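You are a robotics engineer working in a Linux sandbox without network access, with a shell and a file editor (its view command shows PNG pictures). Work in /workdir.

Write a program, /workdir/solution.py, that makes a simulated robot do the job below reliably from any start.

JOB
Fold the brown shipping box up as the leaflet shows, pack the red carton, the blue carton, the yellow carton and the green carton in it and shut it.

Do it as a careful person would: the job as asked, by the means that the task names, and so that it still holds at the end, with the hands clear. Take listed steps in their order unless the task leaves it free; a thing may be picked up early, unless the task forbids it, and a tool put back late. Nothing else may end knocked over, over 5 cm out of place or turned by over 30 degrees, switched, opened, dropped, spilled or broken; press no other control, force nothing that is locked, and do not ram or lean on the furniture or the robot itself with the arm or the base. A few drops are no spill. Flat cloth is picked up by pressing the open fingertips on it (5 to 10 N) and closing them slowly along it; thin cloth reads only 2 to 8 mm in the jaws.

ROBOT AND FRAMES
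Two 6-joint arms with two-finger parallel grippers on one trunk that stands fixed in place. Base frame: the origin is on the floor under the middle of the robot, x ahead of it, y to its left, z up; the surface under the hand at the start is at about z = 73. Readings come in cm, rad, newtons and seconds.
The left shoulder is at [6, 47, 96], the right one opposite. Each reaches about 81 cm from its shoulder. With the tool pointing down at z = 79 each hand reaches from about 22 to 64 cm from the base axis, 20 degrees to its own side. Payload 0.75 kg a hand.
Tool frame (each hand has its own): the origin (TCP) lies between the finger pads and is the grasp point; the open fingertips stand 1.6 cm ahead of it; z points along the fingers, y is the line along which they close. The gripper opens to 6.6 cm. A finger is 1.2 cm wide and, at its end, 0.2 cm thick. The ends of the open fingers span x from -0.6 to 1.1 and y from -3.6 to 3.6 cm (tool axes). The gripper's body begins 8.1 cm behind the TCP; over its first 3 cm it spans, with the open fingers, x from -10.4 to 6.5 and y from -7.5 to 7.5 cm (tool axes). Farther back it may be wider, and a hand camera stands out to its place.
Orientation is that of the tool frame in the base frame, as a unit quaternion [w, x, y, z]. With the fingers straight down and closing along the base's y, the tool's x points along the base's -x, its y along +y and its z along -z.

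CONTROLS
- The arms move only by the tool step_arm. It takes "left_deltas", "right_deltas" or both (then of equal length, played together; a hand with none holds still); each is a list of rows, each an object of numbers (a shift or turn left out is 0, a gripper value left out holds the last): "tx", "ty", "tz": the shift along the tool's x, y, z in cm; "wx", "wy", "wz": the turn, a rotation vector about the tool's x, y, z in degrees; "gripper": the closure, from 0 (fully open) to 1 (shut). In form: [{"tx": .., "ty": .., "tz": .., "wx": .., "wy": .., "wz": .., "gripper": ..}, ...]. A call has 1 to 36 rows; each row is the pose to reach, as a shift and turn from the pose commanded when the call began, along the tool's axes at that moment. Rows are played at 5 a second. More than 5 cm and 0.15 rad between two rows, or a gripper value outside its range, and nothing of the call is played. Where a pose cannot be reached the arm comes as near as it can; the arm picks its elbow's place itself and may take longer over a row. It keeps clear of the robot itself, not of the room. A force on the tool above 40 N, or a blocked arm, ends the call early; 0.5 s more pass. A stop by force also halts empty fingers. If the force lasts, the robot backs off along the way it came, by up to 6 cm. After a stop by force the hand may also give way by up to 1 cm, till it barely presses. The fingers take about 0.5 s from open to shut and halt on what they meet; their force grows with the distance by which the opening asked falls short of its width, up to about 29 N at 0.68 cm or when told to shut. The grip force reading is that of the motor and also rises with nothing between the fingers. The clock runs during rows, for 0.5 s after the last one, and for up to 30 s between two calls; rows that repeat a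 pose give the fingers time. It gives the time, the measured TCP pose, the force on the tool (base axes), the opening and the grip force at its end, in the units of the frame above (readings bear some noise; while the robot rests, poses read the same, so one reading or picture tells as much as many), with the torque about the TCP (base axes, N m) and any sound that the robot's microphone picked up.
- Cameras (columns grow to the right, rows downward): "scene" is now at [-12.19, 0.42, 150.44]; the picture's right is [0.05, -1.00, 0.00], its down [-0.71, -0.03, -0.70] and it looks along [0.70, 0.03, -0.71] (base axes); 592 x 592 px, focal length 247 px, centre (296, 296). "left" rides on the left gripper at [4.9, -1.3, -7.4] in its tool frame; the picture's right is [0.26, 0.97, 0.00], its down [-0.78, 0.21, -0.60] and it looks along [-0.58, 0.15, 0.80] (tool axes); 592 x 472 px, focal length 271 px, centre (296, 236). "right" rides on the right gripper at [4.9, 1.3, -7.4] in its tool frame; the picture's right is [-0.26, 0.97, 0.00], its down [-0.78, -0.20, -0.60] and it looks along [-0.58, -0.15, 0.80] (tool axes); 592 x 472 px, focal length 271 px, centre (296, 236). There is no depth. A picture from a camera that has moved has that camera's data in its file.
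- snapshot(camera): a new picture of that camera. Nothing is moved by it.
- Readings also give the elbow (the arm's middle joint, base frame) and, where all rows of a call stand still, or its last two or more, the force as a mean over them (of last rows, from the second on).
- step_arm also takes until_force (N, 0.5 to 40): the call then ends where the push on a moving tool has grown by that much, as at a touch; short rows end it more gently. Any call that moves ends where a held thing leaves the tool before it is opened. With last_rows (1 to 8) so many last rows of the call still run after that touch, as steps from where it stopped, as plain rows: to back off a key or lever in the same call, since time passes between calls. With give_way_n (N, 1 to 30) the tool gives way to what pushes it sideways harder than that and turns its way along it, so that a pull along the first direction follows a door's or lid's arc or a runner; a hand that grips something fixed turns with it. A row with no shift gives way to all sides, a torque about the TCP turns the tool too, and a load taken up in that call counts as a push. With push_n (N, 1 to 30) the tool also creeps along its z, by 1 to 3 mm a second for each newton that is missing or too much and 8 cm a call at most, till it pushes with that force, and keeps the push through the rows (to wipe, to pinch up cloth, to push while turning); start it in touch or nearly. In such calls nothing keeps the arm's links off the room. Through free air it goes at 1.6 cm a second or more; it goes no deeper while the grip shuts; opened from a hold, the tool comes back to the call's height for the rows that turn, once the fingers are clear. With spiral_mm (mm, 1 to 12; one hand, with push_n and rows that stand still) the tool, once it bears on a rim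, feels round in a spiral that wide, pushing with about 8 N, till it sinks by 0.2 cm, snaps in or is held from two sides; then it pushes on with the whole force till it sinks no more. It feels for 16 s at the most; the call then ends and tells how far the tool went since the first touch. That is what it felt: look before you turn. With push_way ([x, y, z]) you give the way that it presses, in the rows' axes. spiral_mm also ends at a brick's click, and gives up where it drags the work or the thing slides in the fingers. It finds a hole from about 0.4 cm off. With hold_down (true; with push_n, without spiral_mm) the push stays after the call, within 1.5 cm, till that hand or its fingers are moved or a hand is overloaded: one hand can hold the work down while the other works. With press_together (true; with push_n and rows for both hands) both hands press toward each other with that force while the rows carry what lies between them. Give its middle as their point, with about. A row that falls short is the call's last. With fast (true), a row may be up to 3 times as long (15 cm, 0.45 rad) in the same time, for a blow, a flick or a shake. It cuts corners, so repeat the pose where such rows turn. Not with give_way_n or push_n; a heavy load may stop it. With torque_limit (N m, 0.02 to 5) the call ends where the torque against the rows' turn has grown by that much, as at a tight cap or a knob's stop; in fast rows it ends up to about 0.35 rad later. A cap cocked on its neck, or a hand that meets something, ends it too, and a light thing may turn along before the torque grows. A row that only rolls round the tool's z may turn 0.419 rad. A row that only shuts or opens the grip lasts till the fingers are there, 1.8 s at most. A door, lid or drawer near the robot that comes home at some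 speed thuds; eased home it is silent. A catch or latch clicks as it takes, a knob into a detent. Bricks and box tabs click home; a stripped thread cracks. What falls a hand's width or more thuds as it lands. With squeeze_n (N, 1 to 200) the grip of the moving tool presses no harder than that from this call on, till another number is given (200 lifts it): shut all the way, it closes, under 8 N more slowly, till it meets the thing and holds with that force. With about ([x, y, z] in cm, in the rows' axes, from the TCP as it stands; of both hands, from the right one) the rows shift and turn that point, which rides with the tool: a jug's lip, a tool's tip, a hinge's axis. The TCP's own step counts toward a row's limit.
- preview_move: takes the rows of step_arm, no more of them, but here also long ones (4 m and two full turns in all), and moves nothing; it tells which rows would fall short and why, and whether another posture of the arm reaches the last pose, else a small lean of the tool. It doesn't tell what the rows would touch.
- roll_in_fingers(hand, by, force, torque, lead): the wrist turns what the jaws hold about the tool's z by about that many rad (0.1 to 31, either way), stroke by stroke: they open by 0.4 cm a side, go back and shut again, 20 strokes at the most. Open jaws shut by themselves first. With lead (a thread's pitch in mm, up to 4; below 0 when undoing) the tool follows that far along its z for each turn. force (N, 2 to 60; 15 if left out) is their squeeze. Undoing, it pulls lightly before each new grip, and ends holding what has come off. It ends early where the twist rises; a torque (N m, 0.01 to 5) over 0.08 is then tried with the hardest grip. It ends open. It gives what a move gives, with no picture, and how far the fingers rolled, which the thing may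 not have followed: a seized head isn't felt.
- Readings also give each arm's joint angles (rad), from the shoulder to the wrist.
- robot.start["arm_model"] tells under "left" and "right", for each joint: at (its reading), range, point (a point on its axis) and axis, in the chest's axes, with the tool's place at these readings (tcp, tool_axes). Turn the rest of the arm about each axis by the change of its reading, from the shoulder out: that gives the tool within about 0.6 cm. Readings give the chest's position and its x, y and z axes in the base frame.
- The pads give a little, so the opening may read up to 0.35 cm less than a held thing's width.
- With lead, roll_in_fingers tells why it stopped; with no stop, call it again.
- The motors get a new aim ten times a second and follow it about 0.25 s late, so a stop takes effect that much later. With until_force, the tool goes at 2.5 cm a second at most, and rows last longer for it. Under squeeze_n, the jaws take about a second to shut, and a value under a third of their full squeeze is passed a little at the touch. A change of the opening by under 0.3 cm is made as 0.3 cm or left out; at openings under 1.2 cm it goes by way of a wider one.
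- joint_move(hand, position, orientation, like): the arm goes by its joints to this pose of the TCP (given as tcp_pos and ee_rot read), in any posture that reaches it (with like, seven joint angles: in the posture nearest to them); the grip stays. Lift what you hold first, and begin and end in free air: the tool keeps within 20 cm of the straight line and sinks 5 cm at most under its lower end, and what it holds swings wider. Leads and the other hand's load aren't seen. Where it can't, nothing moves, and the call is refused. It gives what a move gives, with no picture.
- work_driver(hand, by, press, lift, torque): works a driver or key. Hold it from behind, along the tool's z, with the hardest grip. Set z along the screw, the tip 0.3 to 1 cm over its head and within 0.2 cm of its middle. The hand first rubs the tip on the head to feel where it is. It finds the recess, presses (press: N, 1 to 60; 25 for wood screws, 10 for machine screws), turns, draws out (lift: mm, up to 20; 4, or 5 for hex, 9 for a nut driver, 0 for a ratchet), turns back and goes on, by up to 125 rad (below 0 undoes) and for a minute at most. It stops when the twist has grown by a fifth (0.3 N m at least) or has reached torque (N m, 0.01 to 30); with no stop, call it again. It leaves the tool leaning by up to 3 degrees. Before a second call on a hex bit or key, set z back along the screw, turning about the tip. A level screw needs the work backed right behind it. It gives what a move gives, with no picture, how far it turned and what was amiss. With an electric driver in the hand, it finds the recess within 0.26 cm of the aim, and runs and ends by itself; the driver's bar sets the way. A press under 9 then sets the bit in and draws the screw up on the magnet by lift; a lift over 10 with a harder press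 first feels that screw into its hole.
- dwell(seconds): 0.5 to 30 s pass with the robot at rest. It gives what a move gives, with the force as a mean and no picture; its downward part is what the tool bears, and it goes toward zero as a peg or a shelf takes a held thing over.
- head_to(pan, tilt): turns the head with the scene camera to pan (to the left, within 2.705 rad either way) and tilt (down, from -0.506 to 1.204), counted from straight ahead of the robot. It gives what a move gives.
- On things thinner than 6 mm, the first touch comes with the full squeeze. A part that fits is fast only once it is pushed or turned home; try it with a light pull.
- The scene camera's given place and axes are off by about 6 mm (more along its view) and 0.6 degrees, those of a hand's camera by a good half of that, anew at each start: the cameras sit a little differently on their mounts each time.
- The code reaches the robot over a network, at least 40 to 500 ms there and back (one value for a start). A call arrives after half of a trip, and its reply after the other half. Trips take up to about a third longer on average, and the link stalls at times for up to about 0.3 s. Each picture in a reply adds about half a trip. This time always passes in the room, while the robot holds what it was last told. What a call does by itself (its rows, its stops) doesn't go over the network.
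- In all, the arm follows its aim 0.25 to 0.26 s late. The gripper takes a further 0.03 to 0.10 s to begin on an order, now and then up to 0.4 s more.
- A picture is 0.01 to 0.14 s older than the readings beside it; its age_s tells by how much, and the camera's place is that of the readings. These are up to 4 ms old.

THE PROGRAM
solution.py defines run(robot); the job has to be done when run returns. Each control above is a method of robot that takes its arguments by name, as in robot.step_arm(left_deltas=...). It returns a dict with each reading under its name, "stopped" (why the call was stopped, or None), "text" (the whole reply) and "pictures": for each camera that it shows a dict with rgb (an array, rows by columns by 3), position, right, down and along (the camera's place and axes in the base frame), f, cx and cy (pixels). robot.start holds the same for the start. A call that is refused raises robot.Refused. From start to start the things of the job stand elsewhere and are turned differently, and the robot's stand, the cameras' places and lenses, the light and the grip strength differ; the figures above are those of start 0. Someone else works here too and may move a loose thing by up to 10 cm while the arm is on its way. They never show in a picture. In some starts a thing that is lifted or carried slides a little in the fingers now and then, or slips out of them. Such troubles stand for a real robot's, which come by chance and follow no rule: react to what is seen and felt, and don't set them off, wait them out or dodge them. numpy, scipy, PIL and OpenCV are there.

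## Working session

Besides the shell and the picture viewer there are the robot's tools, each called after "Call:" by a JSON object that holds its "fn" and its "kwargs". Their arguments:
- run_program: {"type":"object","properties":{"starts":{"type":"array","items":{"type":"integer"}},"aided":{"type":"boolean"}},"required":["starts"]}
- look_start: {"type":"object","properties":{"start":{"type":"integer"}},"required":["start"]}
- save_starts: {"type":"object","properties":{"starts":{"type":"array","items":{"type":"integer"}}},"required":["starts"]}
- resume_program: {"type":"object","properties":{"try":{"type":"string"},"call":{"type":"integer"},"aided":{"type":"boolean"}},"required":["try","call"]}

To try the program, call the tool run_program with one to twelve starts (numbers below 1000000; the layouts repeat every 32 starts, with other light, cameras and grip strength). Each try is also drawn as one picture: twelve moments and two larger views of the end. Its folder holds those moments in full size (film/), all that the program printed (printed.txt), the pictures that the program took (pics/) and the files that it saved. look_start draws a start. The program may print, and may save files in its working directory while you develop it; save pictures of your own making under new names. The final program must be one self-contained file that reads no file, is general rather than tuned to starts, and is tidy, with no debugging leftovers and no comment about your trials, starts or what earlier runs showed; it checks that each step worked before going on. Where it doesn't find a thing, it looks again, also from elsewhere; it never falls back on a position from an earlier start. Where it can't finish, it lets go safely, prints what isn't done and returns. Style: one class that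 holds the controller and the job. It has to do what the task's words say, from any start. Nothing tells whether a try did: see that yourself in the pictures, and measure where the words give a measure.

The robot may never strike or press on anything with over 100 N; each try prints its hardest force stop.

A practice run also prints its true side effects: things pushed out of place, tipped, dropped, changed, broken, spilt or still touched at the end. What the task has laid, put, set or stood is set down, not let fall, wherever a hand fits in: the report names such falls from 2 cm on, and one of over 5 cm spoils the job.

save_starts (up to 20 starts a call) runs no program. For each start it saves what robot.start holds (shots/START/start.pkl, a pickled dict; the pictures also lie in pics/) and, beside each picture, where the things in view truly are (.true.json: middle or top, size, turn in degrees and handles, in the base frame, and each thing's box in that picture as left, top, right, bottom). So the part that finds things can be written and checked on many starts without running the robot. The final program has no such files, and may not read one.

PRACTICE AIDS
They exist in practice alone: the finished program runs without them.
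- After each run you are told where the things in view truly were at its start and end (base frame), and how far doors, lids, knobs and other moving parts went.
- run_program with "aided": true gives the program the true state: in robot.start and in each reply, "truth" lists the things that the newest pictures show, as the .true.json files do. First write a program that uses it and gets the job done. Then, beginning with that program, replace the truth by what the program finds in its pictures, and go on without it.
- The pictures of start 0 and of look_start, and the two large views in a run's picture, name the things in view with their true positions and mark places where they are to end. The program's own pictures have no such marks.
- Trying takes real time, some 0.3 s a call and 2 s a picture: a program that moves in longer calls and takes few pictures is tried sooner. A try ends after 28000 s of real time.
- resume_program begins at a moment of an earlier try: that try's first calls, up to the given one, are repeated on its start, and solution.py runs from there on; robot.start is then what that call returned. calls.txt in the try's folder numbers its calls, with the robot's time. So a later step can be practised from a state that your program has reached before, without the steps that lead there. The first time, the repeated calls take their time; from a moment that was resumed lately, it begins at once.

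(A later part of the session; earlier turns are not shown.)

```bash
cd /workdir && cat src/1head.py src/2arm.py
```

```text
"""Folds a flat shipping box up, packs four cartons in it and shuts it.

Lengths are in cm and angles in degrees, but for those of the joints. Poses are given in the box's
frame: its origin is on the table under the middle of the box's floor, X points to the side wall
nearer to the robot, Y to the lid and Z up. The frame is a mirrored one where the lid lies to the
robot's left, so the same moves serve either way. The "fore" hand is the one at the front wall, the
"rear" hand the one at the lid.

One Kalman filter holds the errors of the joint readings and camera mounts, the box's place and the
angle of each crease. It is fed with the outline of the card against the table.
"""
import re
from collections import namedtuple
from contextlib import suppress
from functools import partial
from itertools import cycle
from types import SimpleNamespace

import cv2
import numpy as np
from scipy.optimize import minimize
from scipy.spatial import cKDTree
from scipy.spatial.transform import Rotation

X, Y, Z = np.eye(3)
TABLE = 73.0
HANDS = ("left", "right")
JOINTS = [0, 1, 3, 4, 5, 6]
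JAW = 6.6
TIP = np.array([0.43, 0, 1.6])  # middle of the fingers' ends in the tool frame
TIP_HALF_WIDTH = 0.55
LEAD = np.array([[3, 6.5, 2.5, 3, 4, 3.5], [-3, -5, -12.5, -3, -4, -3.5]]) / 1000  # rad that a joint trails, either way
LEAD_PER_REACH = np.outer([-0.245, -0.83], np.eye(6)[1]) / 1000
STIFFNESS = np.array([200, 270, 270, 60, 75, 40])  # N m per rad

Pose = namedtuple("Pose", "tip tool gap push", defaults=(JAW, np.zeros(3)))
Panel = namedtuple("Panel", "parent hinge out pieces")


def unit(vector):
    return np.asarray(vector) / np.linalg.norm(vector)


def cos_sin(degrees):
    return np.cos(np.radians(degrees)), np.sin(np.radians(degrees))


def bearing(x, y):
    return np.degrees(np.arctan2(y, x))


def turn(vector):
    """The rotation matrix of a rotation vector."""
    angle = np.sqrt(vector @ vector)
    if angle < 1e-12:
        return np.eye(3)
    x, y, z = vector / angle
    skew = np.array([[0, -z, y], [z, 0, -x], [-y, x, 0]])
    return np.eye(3) + np.sin(angle) * skew + (1 - np.cos(angle)) * (skew @ skew)


def about(axis, degrees):
    return turn(unit(axis) * np.radians(degrees))


def spin(start, end):
    """The rotation vector from one set of axes to another, along the first."""
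    return Rotation.from_matrix(start.T @ end).as_rotvec()


def frame(z, x):
    z = unit(z)
    x = unit(x - z * (x @ z))
    return np.column_stack([x, np.cross(z, x), z])


def twist(axis, point):
    return np.concatenate([axis, np.cross(point, axis)], axis=-1)


def posed(point, along, side, style, gap=JAW, push=np.zeros(3)):
    """Fingers that reach along one direction to a point and close across it and the side direction.

    style is (lean, flip): the hand leans toward the side, and has its camera there if flip is 1.
    """
    c, s = cos_sin(style[0])
    tool = frame(along * c - side * s, style[1] * (side * c + along * s))
    return Pose(point - along * TIP_HALF_WIDTH * abs(s), tool, gap, push)


def jaw(hinge, out, side, style, x, z, tilt, gap, down=0, inward=0, squeeze=0, finger=1):
    """Jaws across a crease, the outer (1) or inner (-1) fingertip x outside it and z above it."""
    c, s = cos_sin(tilt)
    point = hinge + out * x + Z * z - finger * (out * c + Z * s) * gap / 2
    return posed(point, out * s - Z * c, side, style, max(0, gap - squeeze), -down * Z - inward * out)


def moved(pose, shift):
    return pose._replace(tip=pose.tip + shift)


def swung(pose, point, axis, degrees):
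    rotation = about(axis, degrees)
    return pose._replace(tip=point + rotation @ (pose.tip - point), tool=rotation @ pose.tool)


def pressed(pose, force):
    return pose._replace(push=-force * Z)


def between(start, end, share):
    tool = start.tool @ turn(share * spin(start.tool, end.tool))
    tip, gap, push = (a + share * (b - a) for a, b in
                      ((start.tip, end.tip), (start.gap, end.gap), (start.push, end.push)))
    return Pose(tip, tool, gap, push)


def shares(pairs, step, swing):
    """Where to divide the lines between pairs of poses so that no part of any is too long."""
    count = max(max(np.linalg.norm(end.tip - start.tip) / step, np.linalg.norm(spin(start.tool, end.tool)) / swing,
                    np.linalg.norm(end.push - start.push) / 5) for start, end in pairs)
    return np.linspace(0, 1, 2 + int(count - 1e-3))[1:]


def styles(*leans, flips=(1, -1)):
    return [(lean, flip) for lean in leans for flip in flips]


def block(x, y, depth):
    spans = [np.linspace(a, b, int(abs(b - a) / 1.6) + 2) for a, b in (x, y, (-depth[0], -depth[1]))]
    grid = np.array(np.meshgrid(*spans)).reshape(3, -1).T
    return grid[((grid == grid.min(0)) | (grid == grid.max(0))).any(1)]


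BODY = np.vstack([block((-3.4, 2.6), (-7.5, 7.5), (9, 11.5)), block((-10.8, 2.6), (-3.2, 3.2), (11, 16)),
                  block((2.6, 6.1), (-3, 3), (8.5, 11.5)), block((-3.7, 2.9), (-3.3, 3.3), (16, 24))])
FINGER = np.array([[i * (TIP_HALF_WIDTH + 0.31 * min(d, 7)), j * (0.2 + 0.38 * min(d, 7)), -d]
                   for d in np.arange(0, 9, 0.8) for i in (-1, 0, 1) for j in (0, 1)])
FINGER_OUTLINE = np.array([[1.12, 1.35, -3], [0.52, 0, 0], [-0.52, 0, 0], [-1.51, 0.26, -3]])


def hull(pose):
    """Points on the outside of a gripper."""
    finger = FINGER + pose.gap / 2 * Y
    return pose.tip + np.vstack([finger, finger * [1, -1, 1], BODY]) @ pose.tool.T


def mirrored(outline):
    return [(-x, y) for x, y in outline[::-1]]


def whole(half):
    return half + mirrored(half)


CARD = 0.3
HALF_LENGTH, HALF_WIDTH, WALL, LID, FLAP, WING = 9.65, 8.15, 4.78, 15.3, 3.95, 3.8
TAB = [(3.5, -17.9), (3.7, -18.25), (6.8, -18.25), (7, -17.9)]
PANELS = {
    "floor": Panel(None, (0, 0), None, [whole([(9.65, -8.15), (9.65, 8.15)])]),
    "front": Panel("floor", (0, -8.15), -Y, [whole([(9.8, -12.95), (9.8, -8.15)])]),
    "top": Panel("front", (0, -12.95), -Y, [whole([(9.3, -13.65), (9.3, -12.95)])]),
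    "inner": Panel("top", (0, -13.65), -Y, [whole([(9.05, -17.95), (9.3, -13.65)]), TAB, mirrored(TAB)]),
    "back": Panel("floor", (0, 8.15), Y, [whole([(9.8, 8.15), (9.8, 12.95)])]),
    "lid": Panel("back", (0, 12.95), Y, [whole([(9.2, 12.95), (9.2, 28.25)])]),
    "flap": Panel("lid", (0, 28.25), Y, [whole([(8.6, 28.25), (7.45, 32.2)])]),
    "near wall": Panel("floor", (9.65, 0), X, [[(9.65, -7.8), (14.43, -7.8), (14.43, 7.8), (9.65, 7.8)]]),
    "near front ear": Panel("near wall", (12, -7.8), -Y,
                            [[(10, -7.8), (10, -13.52), (13.2, -13.52), (14.22, -11.55), (14.25, -7.8)]]),
    "near back ear": Panel("near wall", (12, 7.8), Y,
                           [[(14.25, 7.8), (14.25, 11.4), (13.15, 13.35), (10, 13.35), (10, 7.8)]]),
    "near wing": Panel("lid", (9.2, 21.5), X, [[(9.2, 13.3), (9.7, 13.6), (10.6, 14.3), (11.5, 15.3),
                                                (12.3, 16.6), (13, 18.05), (13, 26.1), (9.2, 27.7)]]),
}
PANELS.update({
    name.replace("near", "far"): Panel(p.parent.replace("near", "far"), (-p.hinge[0], p.hinge[1]),
                                       p.out * [-1, 1, 1], [mirrored(p.pieces[0])])
    for name, p in PANELS.items() if "near" in name})
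CREASES = list(PANELS)[1:]
SIDE_WALLS = ("near wall", "far wall")


def panel_frames(angles):
    """For each panel, the rotation and shift that take it from the flat blank to where it stands."""
    frames = {"floor": (np.eye(3), np.zeros(3))}
    for name in CREASES:
        panel = PANELS[name]
        rotation, shift = frames[panel.parent]
        hinge, fold = np.array([*panel.hinge, CARD / 2]), about(np.cross(panel.out, Z), angles[name])
        frames[name] = rotation @ fold, shift + rotation @ (hinge - fold @ hinge)
    return frames


def lineage(name):
    return [name] + lineage(PANELS[name].parent) if name != "floor" else []


def prism(outline, height):
    return np.array([(x, y, z) for z in (0, height) for x, y in outline], float)


CARTONS = {"red": (4.4, 4.4, 2.4), "blue": (5.6, 3.8, 2.4), "yellow": (6.0, 3.4, 1.8), "green": (7.8, 2.8, 2.2)}
WALL_LEANS = (22, 26, 18, 42, 34, 10, 0, 50)
SLOTS = {"red": (-3.4, 2.6), "blue": (3, 2.8), "yellow": (-4.3, -2.9), "green": (3.5, -3)}  # nearer, to the left
TABLE_COLOUR = np.array([0.85, 1, 0.87])

# Places (x, y, yaw) of the box at which the arms can reach what they work on
FLAT_SPOT = np.array([42.5, 3, 180])
WALL_SPOT = np.array([39, 6.5, 180])
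EAR_SPOT = np.array([37.3, 0.6, 177])
FRONT_SPOT = np.array([39, 2, 178])
LID_SPOT = np.array([40, 9, 176])
FOLD_SPOTS = {"far wing": np.array([40, 6, 155]), "near wing": np.array([46, 5, 180]), "flap": np.array([40, 4, 182])}
SWEEP_SPOT = np.array([40, 4, 182])
PACK_SPOT = np.array([37.5, 0.5, 180])
SHUT_SPOT = np.array([39.7, 14.7, 183])

# Where each unknown stands in the filter's state
OFFSET = {"left": slice(0, 6), "right": slice(6, 12)}
MOUNT = {"left": slice(12, 18), "right": slice(18, 24), "scene": slice(24, 30)}
JITTER = slice(30, 36)
PLACE = slice(36, 39)
ANGLE = {name: 39 + k for k, name in enumerate(CREASES)}
FIRST_DOUBT = np.array([0.05] * 12 + ([0.25, 0.25, 0.45] + [0.005] * 3) * 2 + [0.5, 0.5, 0.9] + [0.01] * 3
                       + [0.04] * 3 + [0.0015] * 3 + [20, 20, 50] + [0.3] * len(CREASES))


class BoxPacker:
    """The controller and the job."""

    def __init__(self, robot):
        self.robot = robot
        self.reading = robot.start
        self.state = np.zeros(len(FIRST_DOUBT))
        self.spread = np.diag(FIRST_DOUBT ** 2)
        self.mirror, self.fore, self.rear = 1, "left", "right"
        self.model = {hand: self.arm_model(hand) for hand in HANDS}
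        self.sent = {hand: self.read_pose(hand) for hand in HANDS}
        self.aim = {hand: self.joints(hand) for hand in HANDS}
        self.gap = {hand: self.width(hand) for hand in HANDS}
        self.push = {hand: np.zeros(3) for hand in HANDS}
        self.heading = {hand: np.zeros(6) for hand in HANDS}
        self.adrift = set(HANDS)
        self.mount = {hand: self.camera_mount(hand) for hand in HANDS}
        self.balance = {name: self.white_balance(picture) for name, picture in robot.start["pictures"].items()}
        self.holding = {}
        self.cartons = {}

    # Readings and frames

    def read_pose(self, hand):
        w, x, y, z = self.reading[hand + "_ee_rot"]
        return np.array(self.reading[hand + "_tcp_pos"]), Rotation.from_quat([x, y, z, w]).as_matrix()

    def joints(self, hand):
        return np.array(self.reading[hand + "_joint angles"])[JOINTS]

    def width(self, hand):
        return self.reading[hand + "_gripper_width"]

    def other(self, hand):
        return HANDS[hand == "left"]

    def own_side(self, hand):
        return -Y if hand == self.fore else Y

    def angle(self, name):
        return self.state[ANGLE[name]]

    def angles(self, **changed):
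        return {name: self.angle(name) for name in CREASES} | changed

    def box_frame(self, place=None):
        """Origin and axes of the box's frame; a place is (x, y, yaw) as if the lid lay to the right."""
        x, y, yaw = self.state[PLACE] if place is None else place
        return np.array([x, self.mirror * y, TABLE]), about(Z, yaw) * [[1], [self.mirror], [1]]

    def to_base(self, pose, place=None):
        origin, axes = self.box_frame(place)
        return Pose(origin + axes @ pose.tip, axes @ pose.tool * [1, self.mirror, 1], pose.gap, axes @ pose.push)

    def to_box(self, pose):
        origin, axes = self.box_frame()
        return Pose((pose.tip - origin) @ axes, axes.T @ pose.tool * [1, self.mirror, 1], pose.gap, pose.push @ axes)

    def aimed(self, hand):
        tip, tool = self.forward(hand, self.aim[hand] + self.state[OFFSET[hand]])[:2]
        return self.to_box(Pose(tip, tool, self.gap[hand], self.push[hand]))

    def reached(self, hand):
        tip, tool = self.forward(hand, self.joints(hand) + self.state[OFFSET[hand]])[:2]
        return self.to_box(Pose(tip, tool, self.width(hand)))

    # Kinematics, in the base frame

    def arm_model(self, hand):
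        given, chest = self.robot.start["arm_model"][hand], np.array(self.robot.start["chest position"])
        tool = Rotation.from_matrix(np.array(given["tool_axes"]).T).as_matrix()
        return SimpleNamespace(
            at=np.array(given["at"])[JOINTS], range=np.array(given["range"])[JOINTS],
            points=np.array(given["point"])[JOINTS] + chest, axes=[unit(given["axis"][j]) for j in JOINTS],
            tip=np.array(given["tcp"]) + chest + tool @ TIP, tool=tool)

    def forward(self, hand, q):
        """The fingertips' place, the tool's axes and the Jacobian."""
        model, rotation, shift, axes, points = self.model[hand], np.eye(3), np.zeros(3), [], []
        for axis, point, angle in zip(model.axes, model.points, q - model.at):
            axes.append(rotation @ axis)
            points.append(rotation @ point + shift)
            rotation = rotation @ turn(axis * angle)
            shift = points[-1] - rotation @ point
        tip = rotation @ model.tip + shift
        return tip, rotation @ model.tool, np.hstack([np.cross(axes, tip - np.array(points)), axes]).T

    def limits(self, hand):
        low, high = (self.model[hand].range + self.state[OFFSET[hand], None] + [0.04, -0.04]).T
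        low[2], low[4] = 0.25, 0.05  # off the straight elbow and the straight wrist
        return low, high

    def inverse(self, hand, pose, q):
        """Joint angles near q for a pose, and their slack, which is below 0 where it is out of reach."""
        low, high = self.limits(hand)
        weight = np.array([1, 1, 1, 10, 10, 10])
        for _ in range(30):
            tip, tool, jacobian = self.forward(hand, q)
            error = np.concatenate([pose.tip - tip, tool @ spin(tool, pose.tool)]) * weight
            if np.linalg.norm(error) < 0.01:
                return q, min((q - low).min(), (high - q).min())
            jacobian = jacobian * weight[:, None]
            step = np.linalg.solve(jacobian.T @ jacobian + 0.1 * np.eye(6), jacobian.T @ error)
            q = np.clip(q + step * min(1, 0.4 / abs(step).max()), low, high)
        return q, -np.linalg.norm(error)

    def posture(self, hand, pose):
        model, found = self.model[hand], []
        wrist, home = pose.tip - 21 * pose.tool[:, 2] - model.points[0], model.points[4] - model.points[0]
        waist = model.at[0] + np.radians(bearing(*wrist[:2]) - bearing(*home[:2])) * model.axes[0][2]
        for forearm in (0, 1.3, -1.3):
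            q = np.array([waist, 0.7, 1.4, forearm, 1.0, 0])
            x = self.forward(hand, q)[1].T @ pose.tool[:, 0]
            q[5] = np.arctan2(x[1], x[0]) * np.sign(model.axes[5] @ model.tool[:, 2])
            found.append(self.inverse(hand, pose, q))
            if found[-1][1] >= 0:
                break
        return max(found, key=lambda result: result[1])

    def trunk_gap(self, hand, q, gap):
        """How far the gripper keeps from the robot's trunk, by the readings that the robot goes by."""
        points = hull(Pose(*self.forward(hand, q - self.state[OFFSET[hand]])[:2], gap))
        return np.maximum(points[:, 0] - 18, points[:, 2] - 83.2).min()

    # Moving

    def room(self, hand, way, neighbour=None):
        """The least slack along a way: in the joints, and to the trunk, the table and the other hand."""
        way = [self.to_base(pose) for pose in way]
        others = cKDTree(hull(self.to_base(neighbour or self.aimed(self.other(hand)))))
        q, least = self.posture(hand, way[0])
        for start, end in zip(way[:1] + way, way):
            for share in shares([(pressed(start, 0), pressed(end, 0))], 4, 0.2):
                if least < 0:
                    return least
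                pose = between(start, end, share)
                q, slack = self.inverse(hand, pose, q)
                points = hull(pose)
                least = min(least, slack, self.trunk_gap(hand, q, pose.gap) / 3,
                            (points[-len(BODY):, 2].min() - TABLE) / 3,
                            (others.query(points, distance_upper_bound=6)[0].min() - 1.5) / 8)
        return least

    def choose(self, hand, way, options, enough=0.2, neighbour=None):
        """The first option whose way leaves enough room, else the roomiest."""
        rooms = []
        for option in options:
            rooms.append(self.room(hand, way(option), neighbour))
            if rooms[-1] > enough:
                break
        if max(rooms) < 0:
            raise RuntimeError(f"the {hand} hand has no room")
        return options[int(np.argmax(rooms))]

    def move(self, ways, step=2.2, swing=0.1, **options):
        """Takes each hand in straight lines through its poses, both in step."""
        last = {hand: self.aimed(hand) for hand in ways}
        q = {hand: self.aim[hand] + self.state[OFFSET[hand]] for hand in ways}
        rows = {hand: [] for hand in ways}
        for k in range(max(map(len, ways.values()))):
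            goal = {hand: way[min(k, len(way) - 1)] for hand, way in ways.items()}
            for share in shares([(last[hand], goal[hand]) for hand in ways], step, swing):
                for hand in ways:
                    pose = self.to_base(between(last[hand], goal[hand], share))
                    q[hand], slack = self.inverse(hand, pose, q[hand])
                    if slack < -0.4:
                        raise RuntimeError(f"the {hand} hand cannot reach that far")
                    rows[hand].append((q[hand], 0 if goal[hand].gap == 0 and pose.gap < 0.8 else pose.gap, pose.push))
            last = goal
        self.play(rows, **options)

    def go(self, hand, *way, **options):
        self.move({hand: list(way)}, **options)

    def command(self, hand, q, gap, push):
        """The TCP pose to ask for: ahead of the joints' friction, and as far beyond as the push needs."""
        aim = q - self.state[OFFSET[hand]]
        self.heading[hand] = np.clip(self.heading[hand] + (aim - self.aim[hand]) / 0.002, -1, 1)
        self.aim[hand], self.gap[hand], self.push[hand] = aim, gap, push
        tip, tool, jacobian = self.forward(hand, q)
        reach = np.hypot(*(tip - 15 * tool[:, 2] - self.model[hand].points[0])[:2])
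        rising, falling = LEAD + LEAD_PER_REACH * reach
        lead = (rising + falling + self.heading[hand] * (rising - falling)) / 2
        bend = push @ jacobian[:3] / 100 / STIFFNESS
        tip, tool = self.forward(hand, aim + lead + bend)[:2]
        return Pose(tip - tool @ TIP, tool, gap)

    def delta(self, hand, pose):
        place, tool = self.sent[hand]
        closure = np.clip(round(20 - 20 * pose.gap / JAW) / 20, 0, 1)
        values = [*(pose.tip - place) @ tool, *np.degrees(spin(tool, pose.tool)), closure]
        return dict(zip(("tx", "ty", "tz", "wx", "wy", "wz", "gripper"), map(float, values)))

    def play(self, rows, **options):
        """Sends rows of (joint angles, gap, push). Card that slips out of the jaws is no reason to stop."""
        queue, last = {hand: [] for hand in rows}, {hand: Pose(*self.sent[hand]) for hand in rows}
        for step in zip(*rows.values()):
            goal = {hand: self.command(hand, *row) for hand, row in zip(rows, step)}
            limits = (14, 0.42) if "fast" in options else (4.8, 0.14)
            for share in shares([(last[hand], goal[hand]) for hand in rows], *limits):
                for hand in rows:
                    queue[hand].append(between(last[hand], goal[hand], share)._replace(gap=goal[hand].gap))
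            last = goal
        while any(queue.values()):
            deltas = {hand + "_deltas": [self.delta(hand, pose) for pose in way[:36]] for hand, way in queue.items()}
            try:
                self.reading = self.robot.step_arm(**deltas, **options)
            except self.robot.Refused as refusal:
                self.halt(f"a move was refused: {refusal}")
            stop = self.reading["stopped"] or ""
            shortfalls = re.findall(r"short by ([\d.]+) cm and ([\d.]+) rad", self.reading["text"])
            if stop or shortfalls:
                self.adrift = set(HANDS)
            if "left the tool" in stop:
                done, count = int(re.search(r"row (\d+)", stop).group(1)) - 1, max(map(len, queue.values()))
                for hand in HANDS:
                    rest = queue.get(hand, [Pose(*self.sent[hand], self.gap[hand])] * count)[done:]
                    self.sent[hand] = self.read_pose(hand)
                    queue[hand] = [between(Pose(*self.sent[hand], rest[0].gap), rest[0], 0.5)] + rest
            elif stop:
                self.sent = {hand: self.read_pose(hand) for hand in HANDS}
                self.halt(stop)
            else:
                self.sent.update({hand: way[:36][-1][:2] for hand, way in queue.items()})
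                queue = {hand: way[36:] for hand, way in queue.items()}
                if any(float(shift) > 1.2 or float(angle) > 0.15 for shift, angle in shortfalls):
                    self.halt("a pose was out of reach")

    def halt(self, reason):
        for hand in HANDS:
            self.aim[hand], self.push[hand], self.heading[hand] = self.joints(hand), np.zeros(3), np.zeros(6)
        raise RuntimeError(reason)

    def anchor(self, hand):
        """Rows count from the commanded pose, which a stop leaves uncertain; a joint move sets it anew."""
        if hand in self.adrift:
            place, tool = self.sent[hand]
            with suppress(self.robot.Refused):
                self.reading = self.robot.joint_move(
                    hand=hand, position=place.tolist(), like=list(self.reading[hand + "_joint angles"]),
                    orientation=np.roll(Rotation.from_matrix(tool).as_quat(), 1).tolist())
                self.adrift.remove(hand)

    def wait(self, seconds):
        self.reading = self.robot.dwell(seconds=seconds)

    def arc(self, hand, start, end):
        """Rows that go by the joints from one pose to another, and not below the line between them."""
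        start, end = self.to_base(start), self.to_base(end)
        first, reach = self.inverse(hand, start, self.aim[hand] + self.state[OFFSET[hand]])
        final, slack = self.posture(hand, end)
        if min(reach, slack) < -0.2:
            return []
        rows, last = [], start
        for share in np.linspace(0, 1, 161)[1:]:
            q, line = first + share * (final - first), between(start, end, share)
            pose = Pose(*self.forward(hand, q)[:2])
            if (share == 1 or np.linalg.norm(pose.tip - last.tip) > 3.5
                    or np.linalg.norm(spin(last.tool, pose.tool)) > 0.14):
                last = pose
                q = self.inverse(hand, moved(pose, max(0, line.tip[2] - pose.tip[2]) * Z), q)[0]
                rows.append((q, line.gap, np.zeros(3)))
        return rows

    def card_points(self):
        origin, axes = self.box_frame()
        points = []
        for name, (rotation, shift) in panel_frames(self.angles()).items():
            corners = prism(PANELS[name].pieces[0], CARD)
            (x0, y0, _), (x1, y1, _) = corners.min(0), corners.max(0)
            points.append(block((x0, x1), (y0, y1), (0, -CARD)) @ rotation.T + shift)
        return origin + np.vstack(points) @ axes.T

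    def travel(self, hand, goal):
        """Goes through free air to a pose, on the lowest level that clears the box and the other hand."""
        obstacles = cKDTree(np.vstack([self.card_points(), hull(self.to_base(self.aimed(self.other(hand))))]))

        def clearance(q, gap, _):
            points = hull(Pose(*self.forward(hand, q)[:2], gap))
            return min(obstacles.query(points, distance_upper_bound=5)[0].min(), self.trunk_gap(hand, q, gap) + 1.5,
                       points[-len(BODY):, 2].min() - TABLE, 2.5)

        here, routes = pressed(self.aimed(hand), 0), []
        for level in (8, 12, 17, 23, 29):
            start, end = (moved(pose, max(0, level - pose.tip[2]) * Z) for pose in (here, goal))
            rows = self.arc(hand, start, end)
            if rows:
                routes.append((min(clearance(*row) for row in rows), start, rows))
                if routes[-1][0] >= 2.5:
                    break
        if not routes:
            raise RuntimeError(f"the {hand} hand finds no way")
        _, start, rows = max(routes, key=lambda route: route[0])
        if start.tip[2] > here.tip[2] + 0.5:
            self.go(hand, start)
        self.anchor(hand)
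        self.play({hand: rows + rows[-1:]}, squeeze_n=200, fast=True)
        if np.linalg.norm(self.aimed(hand).tip - goal.tip) > 0.1:
            self.go(hand, goal)

    def park(self, hand):
        left = 1 if hand == "left" else -1
        goal = self.to_box(Pose(np.array([30, 33 * left, TABLE + 19]), frame(-Z, left * Y)))
        if np.linalg.norm(self.aimed(hand).tip - goal.tip) > 3:
            self.travel(hand, goal)
```

```bash
cd /workdir && cat src/3eye.py src/4look.py
```

```text
    # Pictures

    def camera_mount(self, hand):
        picture = self.robot.start["pictures"][hand]
        tip, tool = self.forward(hand, self.joints(hand))[:2]
        return (picture["position"] - tip) @ tool, tool.T @ frame(picture["along"], np.array(picture["right"]))

    @staticmethod
    def white_balance(picture):
        """Gains that give the table its usual green."""
        ground = np.array([(x, y, TABLE) for x in range(28, 58) for y in range(-45, 46)]) - picture["position"]
        local = ground @ np.column_stack([picture["right"], picture["down"], picture["along"]])
        centre = np.array([picture["cx"], picture["cy"]])
        pixels = local[:, :2] / np.maximum(local[:, 2:], 1) * picture["f"]
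        columns, rows = (pixels[(abs(pixels) < centre - 1).all(1)] + centre).astype(int).T
        colours = cv2.blur(picture["rgb"], (5, 5))[rows, columns].astype(float)
        colours = colours[(abs(colours.sum(1) - 360) < 180) & (colours[:, 0] < 0.97 * colours[:, 1])]
        return TABLE_COLOUR / np.median(colours / colours[:, 1:2], 0) if len(colours) > 50 else np.ones(3)

    def develop(self, name, picture):
        """A picture with what is needed to measure in it; its card image is 1 on card and -1 on the table."""
        rgb = cv2.GaussianBlur((picture["rgb"] * self.balance[name]).astype(np.float32), (0, 0), 0.7)
        total = rgb.sum(2)
        hue = (rgb[..., 0] - rgb[..., 1]) / (total + 30)
        card = (hue + np.interp(total, (540, 700), (0, 0.02))) * np.interp(total, (500, 600, 680), (20, 35, 70))
        shot = SimpleNamespace(name=name, rgb=rgb, card=np.clip(card, -1.3, 1.3).astype(np.float32), f=picture["f"],
                               centre=np.array([picture["cx"], picture["cy"]]) - 0.5)
        if name == "scene":
            shot.mount = np.array(picture["position"]), frame(picture["along"], np.array(picture["right"]))
            return shot
        shot.mount, shot.joints, shot.gap = self.mount[name], self.joints(name), self.width(name)
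        tip, tool = self.forward(name, shot.joints + self.state[OFFSET[name]])[:2]
        view, fingers = self.view(shot, self.state), np.zeros(total.shape, np.uint8)
        for side in (1, -1):
            pixels = view.project(tip + ((FINGER + shot.gap / 2 * Y) * [1, side, 1]) @ tool.T)
            cv2.fillConvexPoly(fingers, cv2.convexHull(pixels.astype(np.int32)), 1)
        shot.card[cv2.dilate(fingers, np.ones((7, 7))) > 0] = 0
        return shot

    def snap(self, name):
        return self.develop(name, self.robot.snapshot(camera=name)["pictures"][name])

    def view(self, shot, state):
        """Where the camera was, and the twist by which each unknown moves it."""
        (place, axes), twists = shot.mount, np.zeros((len(state), 6))
        if shot.name in HANDS:
            tip, tool, jacobian = self.forward(shot.name, shot.joints + state[OFFSET[shot.name]])
            place, axes = tip + tool @ place, tool @ axes
            twists[OFFSET[shot.name]] = twist(jacobian[3:].T, tip) + np.hstack([np.zeros((6, 3)), jacobian[:3].T])
        error = state[MOUNT[shot.name]] + state[JITTER]
        place, axes = place + axes @ error[:3], axes @ turn(error[3:])
        twists[MOUNT[shot.name]] = twists[JITTER] = np.vstack([np.hstack([np.zeros((3, 3)), axes.T]),
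                                                               twist(axes.T, place)])

        def project(points):
            local = (points - place) @ axes
            return local[..., :2] / np.maximum(local[..., 2:], 0.5) * shot.f + shot.centre

        return SimpleNamespace(place=place, axes=axes, twists=twists, project=project)

    def solids(self, state):
        """The pieces of card as (panel, corners) in the base frame, and the twist by which each unknown moves them."""
        origin, axes = self.box_frame(state[PLACE])
        frames = panel_frames({name: state[k] for name, k in ANGLE.items()})
        twists = np.zeros((len(state), 6))
        twists[PLACE] = [0, 0, 0, 1, 0, 0], [0, 0, 0, 0, self.mirror, 0], twist(np.radians(self.mirror) * Z, origin)
        for name, k in ANGLE.items():
            panel, (rotation, shift) = PANELS[name], frames[name]
            twists[k] = twist(np.radians(self.mirror) * axes @ rotation @ np.cross(panel.out, Z),
                              origin + axes @ (rotation @ [*panel.hinge, CARD / 2] + shift))
        return [(name, origin + (prism(piece, CARD) @ frames[name][0].T + frames[name][1]) @ axes.T)
                for name, panel in PANELS.items() for piece in panel.pieces], twists

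    @staticmethod
    def cover(solids, project, shape):
        mask = np.zeros(shape, np.uint8)
        for _, corners in solids:
            cv2.fillConvexPoly(mask, cv2.convexHull((project(corners) * 16).astype(np.int32)), 1, shift=4)
        return mask

    def box_outline(self, shot, view, state):
        """Points on the box's silhouette, their tangents, and the twists and signs by which the unknowns move them."""
        solids, twists = self.solids(state)
        points, tangents, signs = [], [], []
        for name, corners in solids:
            sign = np.zeros(len(state))
            sign[:PLACE.start], sign[PLACE], sign[[ANGLE[crease] for crease in lineage(name)]] = -1, 1, 1
            ring = corners[cv2.convexHull(view.project(corners).astype(np.float32), returnPoints=False)[:, 0]]
            for start, end in zip(ring, np.roll(ring, -1, 0)):
                length = np.linalg.norm(end - start)
                for along in np.arange(0.3, length - 0.2, 0.4):
                    points.append(start + (end - start) * along / length)
                    tangents.append((end - start) / length)
                    signs.append(sign)
        points, tangents, signs = np.array(points), np.array(tangents), np.array(signs)
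        pixels, normals = self.normals(view, points, tangents)
        mask = self.cover(solids, view.project, shot.card.shape)
        free = ~self.sample(mask, pixels, normals, np.array([2, 3.5, 5])).any(1)
        free &= ((points - view.place) @ view.axes[:, 2] > 4) & (abs(pixels - shot.centre) < shot.centre - 3).all(1)
        return points[free], tangents[free], twists + view.twists, signs[free]

    def finger_outline(self, shot, view, state):
        tip, tool = self.forward(shot.name, shot.joints + state[OFFSET[shot.name]])[:2]
        points, tangents = [], []
        for side in (1, -1):
            corners = tip + ((FINGER_OUTLINE + shot.gap / 2 * Y) * [1, side, 1]) @ tool.T
            for start, end in zip(corners, corners[1:]):
                points.extend(start + share * (end - start) for share in np.linspace(0.15, 0.85, 10))
                tangents.extend([unit(end - start) * -side] * 10)
        signs = np.zeros((len(points), len(state)))
        signs[:, MOUNT[shot.name]] = -1
        return np.array(points), np.array(tangents), view.twists, signs

    @staticmethod
    def normals(view, points, tangents):
        pixels = view.project(points)
        ahead = view.project(points + 0.01 * tangents) - pixels
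        return pixels, ahead[:, ::-1] * [1, -1] / (np.linalg.norm(ahead, axis=1)[:, None] + 1e-9)

    @staticmethod
    def sample(image, pixels, normals, steps):
        grid = (pixels[:, None] + steps[:, None] * normals[:, None]).astype(np.float32)
        return cv2.remap(image, grid[..., 0], grid[..., 1], cv2.INTER_LINEAR)

    def edges(self, image, is_edge, pixels, normals, reach):
        """How far along each normal, within reach, the image steps down; NaN where it does not."""
        steps = np.arange(-np.ceil(reach.max()) - 4, reach.max() + 5, 0.5)
        line = self.sample(image, pixels, normals, steps)
        drop, steps = line[:, 4:-8] - line[:, 8:-4], steps[6:-6]
        merit = drop * is_edge(line[:, :-12], line[:, 12:]) * np.maximum(0, 1 - (steps / (reach[:, None] + 0.5)) ** 4)
        best, rows = np.clip(merit.argmax(1), 1, len(steps) - 2), np.arange(len(line))
        before, peak, after = (drop[rows, best + k] for k in (-1, 0, 1))
        fine = np.clip((before - after) / np.minimum(before - 2 * peak + after, -1e-6) / 4, -0.5, 0.5)
        return np.where(merit.max(1) > 0, steps[best] + fine, np.nan)

    def match(self, shot, state, outline, image, is_edge, reaches):
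        """An iterated Kalman update that draws an outline onto the image's edges, starting from a guess."""
        prior = np.linalg.inv(self.spread)
        fit = SimpleNamespace(state=state, spread=self.spread, support=0, conflict=0)
        for limit in reaches:
            view = self.view(shot, fit.state)
            points, tangents, twists, signs = outline(shot, view, fit.state)
            if len(points) < 5:
                break
            pixels, normals = self.normals(view, points, tangents)
            scale = shot.f / ((points - view.place) @ view.axes[:, 2])
            slope = np.c_[normals, -(normals * (pixels - shot.centre)).sum(1) / shot.f] @ view.axes.T * scale[:, None]
            jacobian = np.hstack([np.cross(points, slope), slope]) @ twists.T * signs
            doubt = np.sqrt((jacobian @ self.spread * jacobian).sum(1))
            reach = np.minimum(limit * scale, 4 * doubt) + 1.5
            offsets = self.edges(image, is_edge, pixels, normals, reach)
            found = ~np.isnan(offsets)
            jacobian, offsets, noise = jacobian[found], offsets[found], (0.2 + reach / 6)[found]
            step = np.zeros(len(state))
            for wide in (3, 2, 1, 1):
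                weight = 1 / (1 + ((offsets - jacobian @ step) / (wide * noise)) ** 2) / (3 * noise) ** 2
                fit.spread = np.linalg.inv(prior + jacobian.T @ (jacobian * weight[:, None]))
                step = fit.spread @ (jacobian.T @ (weight * offsets) - prior @ (fit.state - self.state))
            fit.state = fit.state + step
            fit.support = int((abs(offsets - jacobian @ step) < 1.5 * noise).sum())
            inside, outside = self.sample(shot.card, pixels, normals, np.array([-4, 4])).T
            fit.conflict = int((((inside < -0.6) & (outside < -0.6)) | ((inside > 0.6) & (outside > 0.6))).sum())
        return fit

    def accept(self, fit):
        self.state, self.spread = fit.state, (fit.spread + fit.spread.T) / 2
        self.state[JITTER], self.spread[JITTER], self.spread[:, JITTER] = 0, 0, 0
        self.loosen(JITTER, FIRST_DOUBT[JITTER])

    def loosen(self, where, doubt):
        added = np.zeros(len(self.state))
        added[where] = np.square(doubt)
        self.spread += np.diag(added)

    def expect(self, name, angle, doubt=6):
        """Sets what a crease's angle should be after it was worked on."""
        self.state[ANGLE[name]], self.spread[ANGLE[name]], self.spread[:, ANGLE[name]] = angle, 0, 0
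        self.loosen(ANGLE[name], doubt)

    def match_fingers(self, shot):
        """Finds how a hand's camera sits on its mount from where it sees the fingertips."""
        fit = self.match(shot, self.state.copy(), self.finger_outline, -shot.rgb.mean(2),
                         lambda inside, outside: (inside > 0.6 * outside) & (inside > -110) & (inside > outside + 20),
                         (0.9, 0.6, 0.35, 0.2, 0.1, 0.05, 0.02))
        if fit.support >= 30:
            self.accept(fit)

    def match_box(self, shot, state):
        return self.match(shot, state, self.box_outline, shot.card,
                          lambda inside, outside: (inside > 0.4) & (outside < -0.4), (2.5, 1.6, 1, 0.6, 0.35, 0.2, 0.15))

    def search(self, shot, state, span, turns):
        """The place, within a span and these turns of a guess, where the box's silhouette covers the most card."""
        view, size = self.view(shot, state), 42
        centre = self.box_frame(state[PLACE])[0]
        steps = np.arange(-size - span, size + span + 1)
        ground = centre + np.dstack([*np.meshgrid(steps, steps), np.zeros((len(steps),) * 2)])
        pixels = view.project(ground).astype(np.float32)
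        seen = cv2.remap(np.sign(shot.card) * (abs(shot.card) > 0.5), pixels[..., 0], pixels[..., 1], cv2.INTER_LINEAR)

        def shadow(corners):
            stretch = (view.place[2] - TABLE) / np.maximum(view.place[2] - corners[:, 2:], 2)
            return (view.place + (corners - view.place) * stretch - centre)[:, :2] + size

        results = []
        for degrees in turns:
            guess = state.copy()
            guess[PLACE] += 0, 0, degrees
            mask = self.cover(self.solids(guess)[0], shadow, (2 * size + 1,) * 2)
            pattern = 2.0 * mask - cv2.dilate(mask, np.ones((7, 7)))
            _, score, _, (x, y) = cv2.minMaxLoc(cv2.matchTemplate(seen, pattern.astype(np.float32), cv2.TM_CCORR))
            guess[PLACE] += x - span, self.mirror * (y - span), 0
            results.append((score, guess))
        return max(results, key=lambda result: result[0])

    def scan(self, shots, state, name):
        """The state with the angle of one crease at which the silhouette covers the most card."""
        views, results = [self.view(shot, state) for shot in shots], []
        for angle in [state[ANGLE[name]], *range(-36 if "ear" in name else 0, 112, 4)]:
            guess = state.copy()
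            guess[ANGLE[name]] = angle
            solids = self.solids(guess)[0]
            area = sum(shot.card[self.cover(solids, view.project, shot.card.shape) > 0].sum()
                       * ((view.place[2] - TABLE) / shot.f) ** 2 for shot, view in zip(shots, views))
            results.append((area - abs(angle - state[ANGLE[name]]) / 30, guess))
        return max(results, key=lambda result: result[0])[1]

    # Looking for the box

    def viewing(self, hand, eye, target, toward):
        """The pose with the hand's camera at eye, mounted toward a direction, and the target clear of the fingers."""
        (origin, axes), (place, mount) = self.box_frame(), self.mount[hand]
        tool = frame(axes @ np.subtract(target, eye), axes @ toward) @ frame(mount @ [0, -0.28, 1], X).T
        return self.to_box(Pose(origin + axes @ eye - tool @ place, tool))

    def take_view(self, hand, target, eye, towards=(-X, X)):
        """Brings the hand's camera as near to eye as it gets."""
        home = self.to_box(Pose(self.model[hand].points[0], np.eye(3))).tip - eye
        poses = [self.viewing(hand, eye + nearer * unit(home * [0.3, 1, 0]), target, toward)
                 for nearer in (0, 5, 10, 15, 21) for toward in (*towards, -self.own_side(hand))]
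        self.travel(hand, self.choose(hand, lambda pose: [pose], poses, 0.1))

    @staticmethod
    def is_sound(fit):
        return fit.support >= 35 and fit.conflict <= 3 + 0.15 * fit.support

    def measure(self, shot, *creases, span=12):
        """Measures the box in a picture, with a search if it is not where expected; tells if it was found."""
        spread = self.spread.copy()
        for searching in (False, True):
            state = self.state.copy()
            if searching:
                self.loosen(PLACE, np.array([0.4, 0.4, 1.2]) * span)
                state = self.search(shot, state, span, np.arange(-3, 3.1, 1 / 3) * span)[1]
            for name in creases:
                state = self.scan([shot], state, name)
                self.loosen(ANGLE[name], 3 + abs(state[ANGLE[name]] - self.angle(name)))
            fit = self.match_box(shot, state)
            if self.is_sound(fit):
                self.accept(fit)
                return True
            self.spread = spread.copy()
        return False

    def observe(self, camera, *creases, span=12):
        return self.measure(self.snap(camera), *creases, span=span)

    def survey(self, hand, *creases, x=0, y=0):
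        """Measures the box from above after it was touched, from elsewhere too if need be."""
        self.loosen(PLACE, (0.6, 0.6, 2))
        self.loosen(slice(PLACE.stop, None), 0.3 + 1.5 * (abs(self.state[PLACE.stop:]) > 5))
        for aside in (np.zeros(3), 7 * Y + 5 * Z, -7 * Y + 5 * Z):
            self.take_view(hand, x * X + y * Y, y * Y + 34 * Z + aside)
            shot = self.snap(hand)
            if self.measure(shot, *creases):
                for name in set(creases) & set(SIDE_WALLS):
                    self.gauge_wall(shot, name)
                return
            self.park(hand)
            self.observe("scene", *creases, span=16)
        raise RuntimeError("the box is not seen")

    def gauge_wall(self, shot, name):
        """A low side wall takes a second view, as its edge hardly moves in the first; a steep one may bend its ears."""
        if self.angle(name) > 70:
            self.measure(shot, *(ear for ear in CREASES if PANELS[ear].parent == name))
        elif self.angle(name) < 55:
            self.take_view(shot.name, 5 * PANELS[name].out, 16 * X + 30 * Z)
            shots = self.snap(shot.name), shot
            self.expect(name, self.scan(shots, self.state, name)[ANGLE[name]])
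            for shot in shots:
                self.measure(shot)

    def approach(self, hand, way, options, enough=0.2, neighbour=None):
        """Chooses how to go about a way, travels to its first pose and checks from there that the box has stayed."""
        option = self.choose(hand, way, options, enough, neighbour)
        self.travel(hand, way(option)[0])
        for camera in (hand, "scene"):
            self.loosen(PLACE, (0.12, 0.12, 0.3))
            fit = self.match_box(self.snap(camera), self.state.copy())
            if fit.conflict > 10 + 0.5 * fit.support:
                raise RuntimeError("the box is not where it was")
            self.accept(fit)
            if fit.support >= 20:
                break
        return option

    def find_blank(self, shot):
        """Finds the flat blank anywhere on the table, with its lid to either side."""
        found = []
        for self.mirror in (1, -1):
            self.state[PLACE] = 42, 0, 180
            found.append((*self.search(shot, self.state, 28, range(-88, 89, 4)), self.mirror))
        _, self.state, self.mirror = max(found, key=lambda result: result[0])
        self.fore, self.rear = HANDS[::self.mirror]
        fit = self.match_box(shot, self.state.copy())
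        if self.is_sound(fit):
            self.accept(fit)
        return self.is_sound(fit)

    def look_round(self, hand):
        """Feeds the filter with views of the flat blank from several postures, and tells how many were of use."""
        own, used = self.own_side(hand), 0
        middle = 7 * Y + 8 * own
        for target, eye, toward in ((0 * X, 36 * Z, X), (0 * X, 4 * own + 34 * Z, -X),
                                    (6 * own, 6 * own + 27 * Z, -own), (-4 * X, 5 * X + 16 * own + 27 * Z, own),
                                    (4 * X, -10 * X + 9 * own + 28 * Z, X), (0 * X, 10 * X + 28 * Z, -X + own)):
            self.take_view(hand, middle + target, middle + eye, (toward,))
            shot = self.snap(hand)
            self.match_fingers(shot)
            fit = self.match_box(shot, self.search(shot, self.state, 8, range(-9, 10, 3))[1])
            if self.is_sound(fit):
                self.accept(fit)
                used += 1
        self.park(hand)
        return used

    def calibrate(self):
        """Learns the errors of both arms and all cameras from the flat blank, and again if it was moved meanwhile."""
        for hand in HANDS:
            self.park(hand)
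        for _ in range(3):
            self.state, self.spread = np.zeros(len(FIRST_DOUBT)), np.diag(FIRST_DOUBT ** 2)
            for hand in HANDS:
                self.match_fingers(self.develop(hand, self.robot.start["pictures"][hand]))
            before = self.snap("scene")
            if not self.find_blank(before) and not any(self.find_blank(self.snap(hand)) for hand in HANDS):
                raise RuntimeError("the flat box is not seen")
            if all(self.look_round(hand) >= 3 for hand in HANDS) and all(
                    self.is_sound(self.match_box(shot, self.state.copy())) for shot in (before, self.snap("scene"))):
                return
        raise RuntimeError("the views of the flat box do not agree")

    # Looking for the cartons

    def spot_carton(self, shot, name):
        """The best match of a carton in a picture, as (overlap, (x, y, yaw) in the base frame)."""
        red, green, blue = shot.rgb.transpose(2, 0, 1)
        colour = {"red": np.minimum(red - green, red - 2 * green + blue) / 0.3,
                  "blue": (blue - np.maximum(red, green)) / 0.17,
                  "yellow": np.minimum(2 * green - red - blue, 0.6 * (red - blue)) / 0.2,
                  "green": np.minimum(green - red, 1.6 * (green - blue)) / 0.28}[name]
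        mask = (colour > shot.rgb.max(2) + 20).astype(np.uint8)
        mask = cv2.morphologyEx(mask, cv2.MORPH_CLOSE, np.ones((3, 3) if shot.name == "scene" else (7, 7)))
        view, (length, width, height) = self.view(shot, self.state), CARTONS[name]
        corners = prism(whole([(length / 2, -width / 2), (length / 2, width / 2)]), height)
        best = 0, None
        for contour in cv2.findContours(mask, cv2.RETR_EXTERNAL, cv2.CHAIN_APPROX_NONE)[0]:
            blob = cv2.convexHull((contour + np.array([[-0.4, 0], [0.4, 0], [0, -0.4], [0, 0.4]]))
                                  .reshape(-1, 2).astype(np.float32))
            ray = view.axes @ [*(contour[:, 0].mean(0) - shot.centre) / shot.f, 1]
            x, y, _ = view.place + ray * (TABLE + height / 2 - view.place[2]) / min(ray[2], -0.01)

            def mismatch(place, blob=blob):
                outline = cv2.convexHull(view.project(corners @ about(Z, 20 * place[2]).T + [*place[:2], TABLE])
                                         .astype(np.float32))
                shared = cv2.intersectConvexConvex(outline, blob)[0]
                return 1 - shared / (cv2.contourArea(outline) + cv2.contourArea(blob) - shared)

            if len(contour) < 12 or not (15 < x < 78 and abs(y) < 68):
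                continue
            guess = min((np.array([x, y, yaw / 20]) for yaw in range(0, 180, 15)), key=mismatch)
            if mismatch(guess) < 0.6:
                result = minimize(mismatch, guess, method="Nelder-Mead", options=dict(
                    initial_simplex=guess + 0.4 * np.eye(4, 3), xatol=0.02, fatol=0.002))
                if 1 - result.fun > best[0]:
                    best = 1 - result.fun, result.x * [1, 1, 20]
        return best

    def note_cartons(self, shot, names, least=0.72):
        """Notes the places of those cartons that a picture shows, and gives their names."""
        matches = {name: self.spot_carton(shot, name) for name in names}
        seen = {name: place for name, (overlap, place) in matches.items() if overlap > least}
        self.cartons.update(seen)
        return set(seen)

    def find_cartons(self, names):
        missing = set(names) - self.note_cartons(self.snap("scene"), names)
        for x, y in ((42, 34), (56, 28), (32, 42), (40, 12), (56, 44)):
            for hand in HANDS:
                if missing and hand not in self.holding:
                    target = self.to_box(Pose(np.array([x, y if hand == "left" else -y, TABLE]), np.eye(3))).tip
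                    self.take_view(hand, target, target + 34 * Z + (x - 40) / 2 * X, (X, -X))
                    missing -= self.note_cartons(self.snap(hand), missing, 0.66)
                    self.park(hand)
        if missing:
            raise RuntimeError(f"the {missing.pop()} carton is not seen")
```

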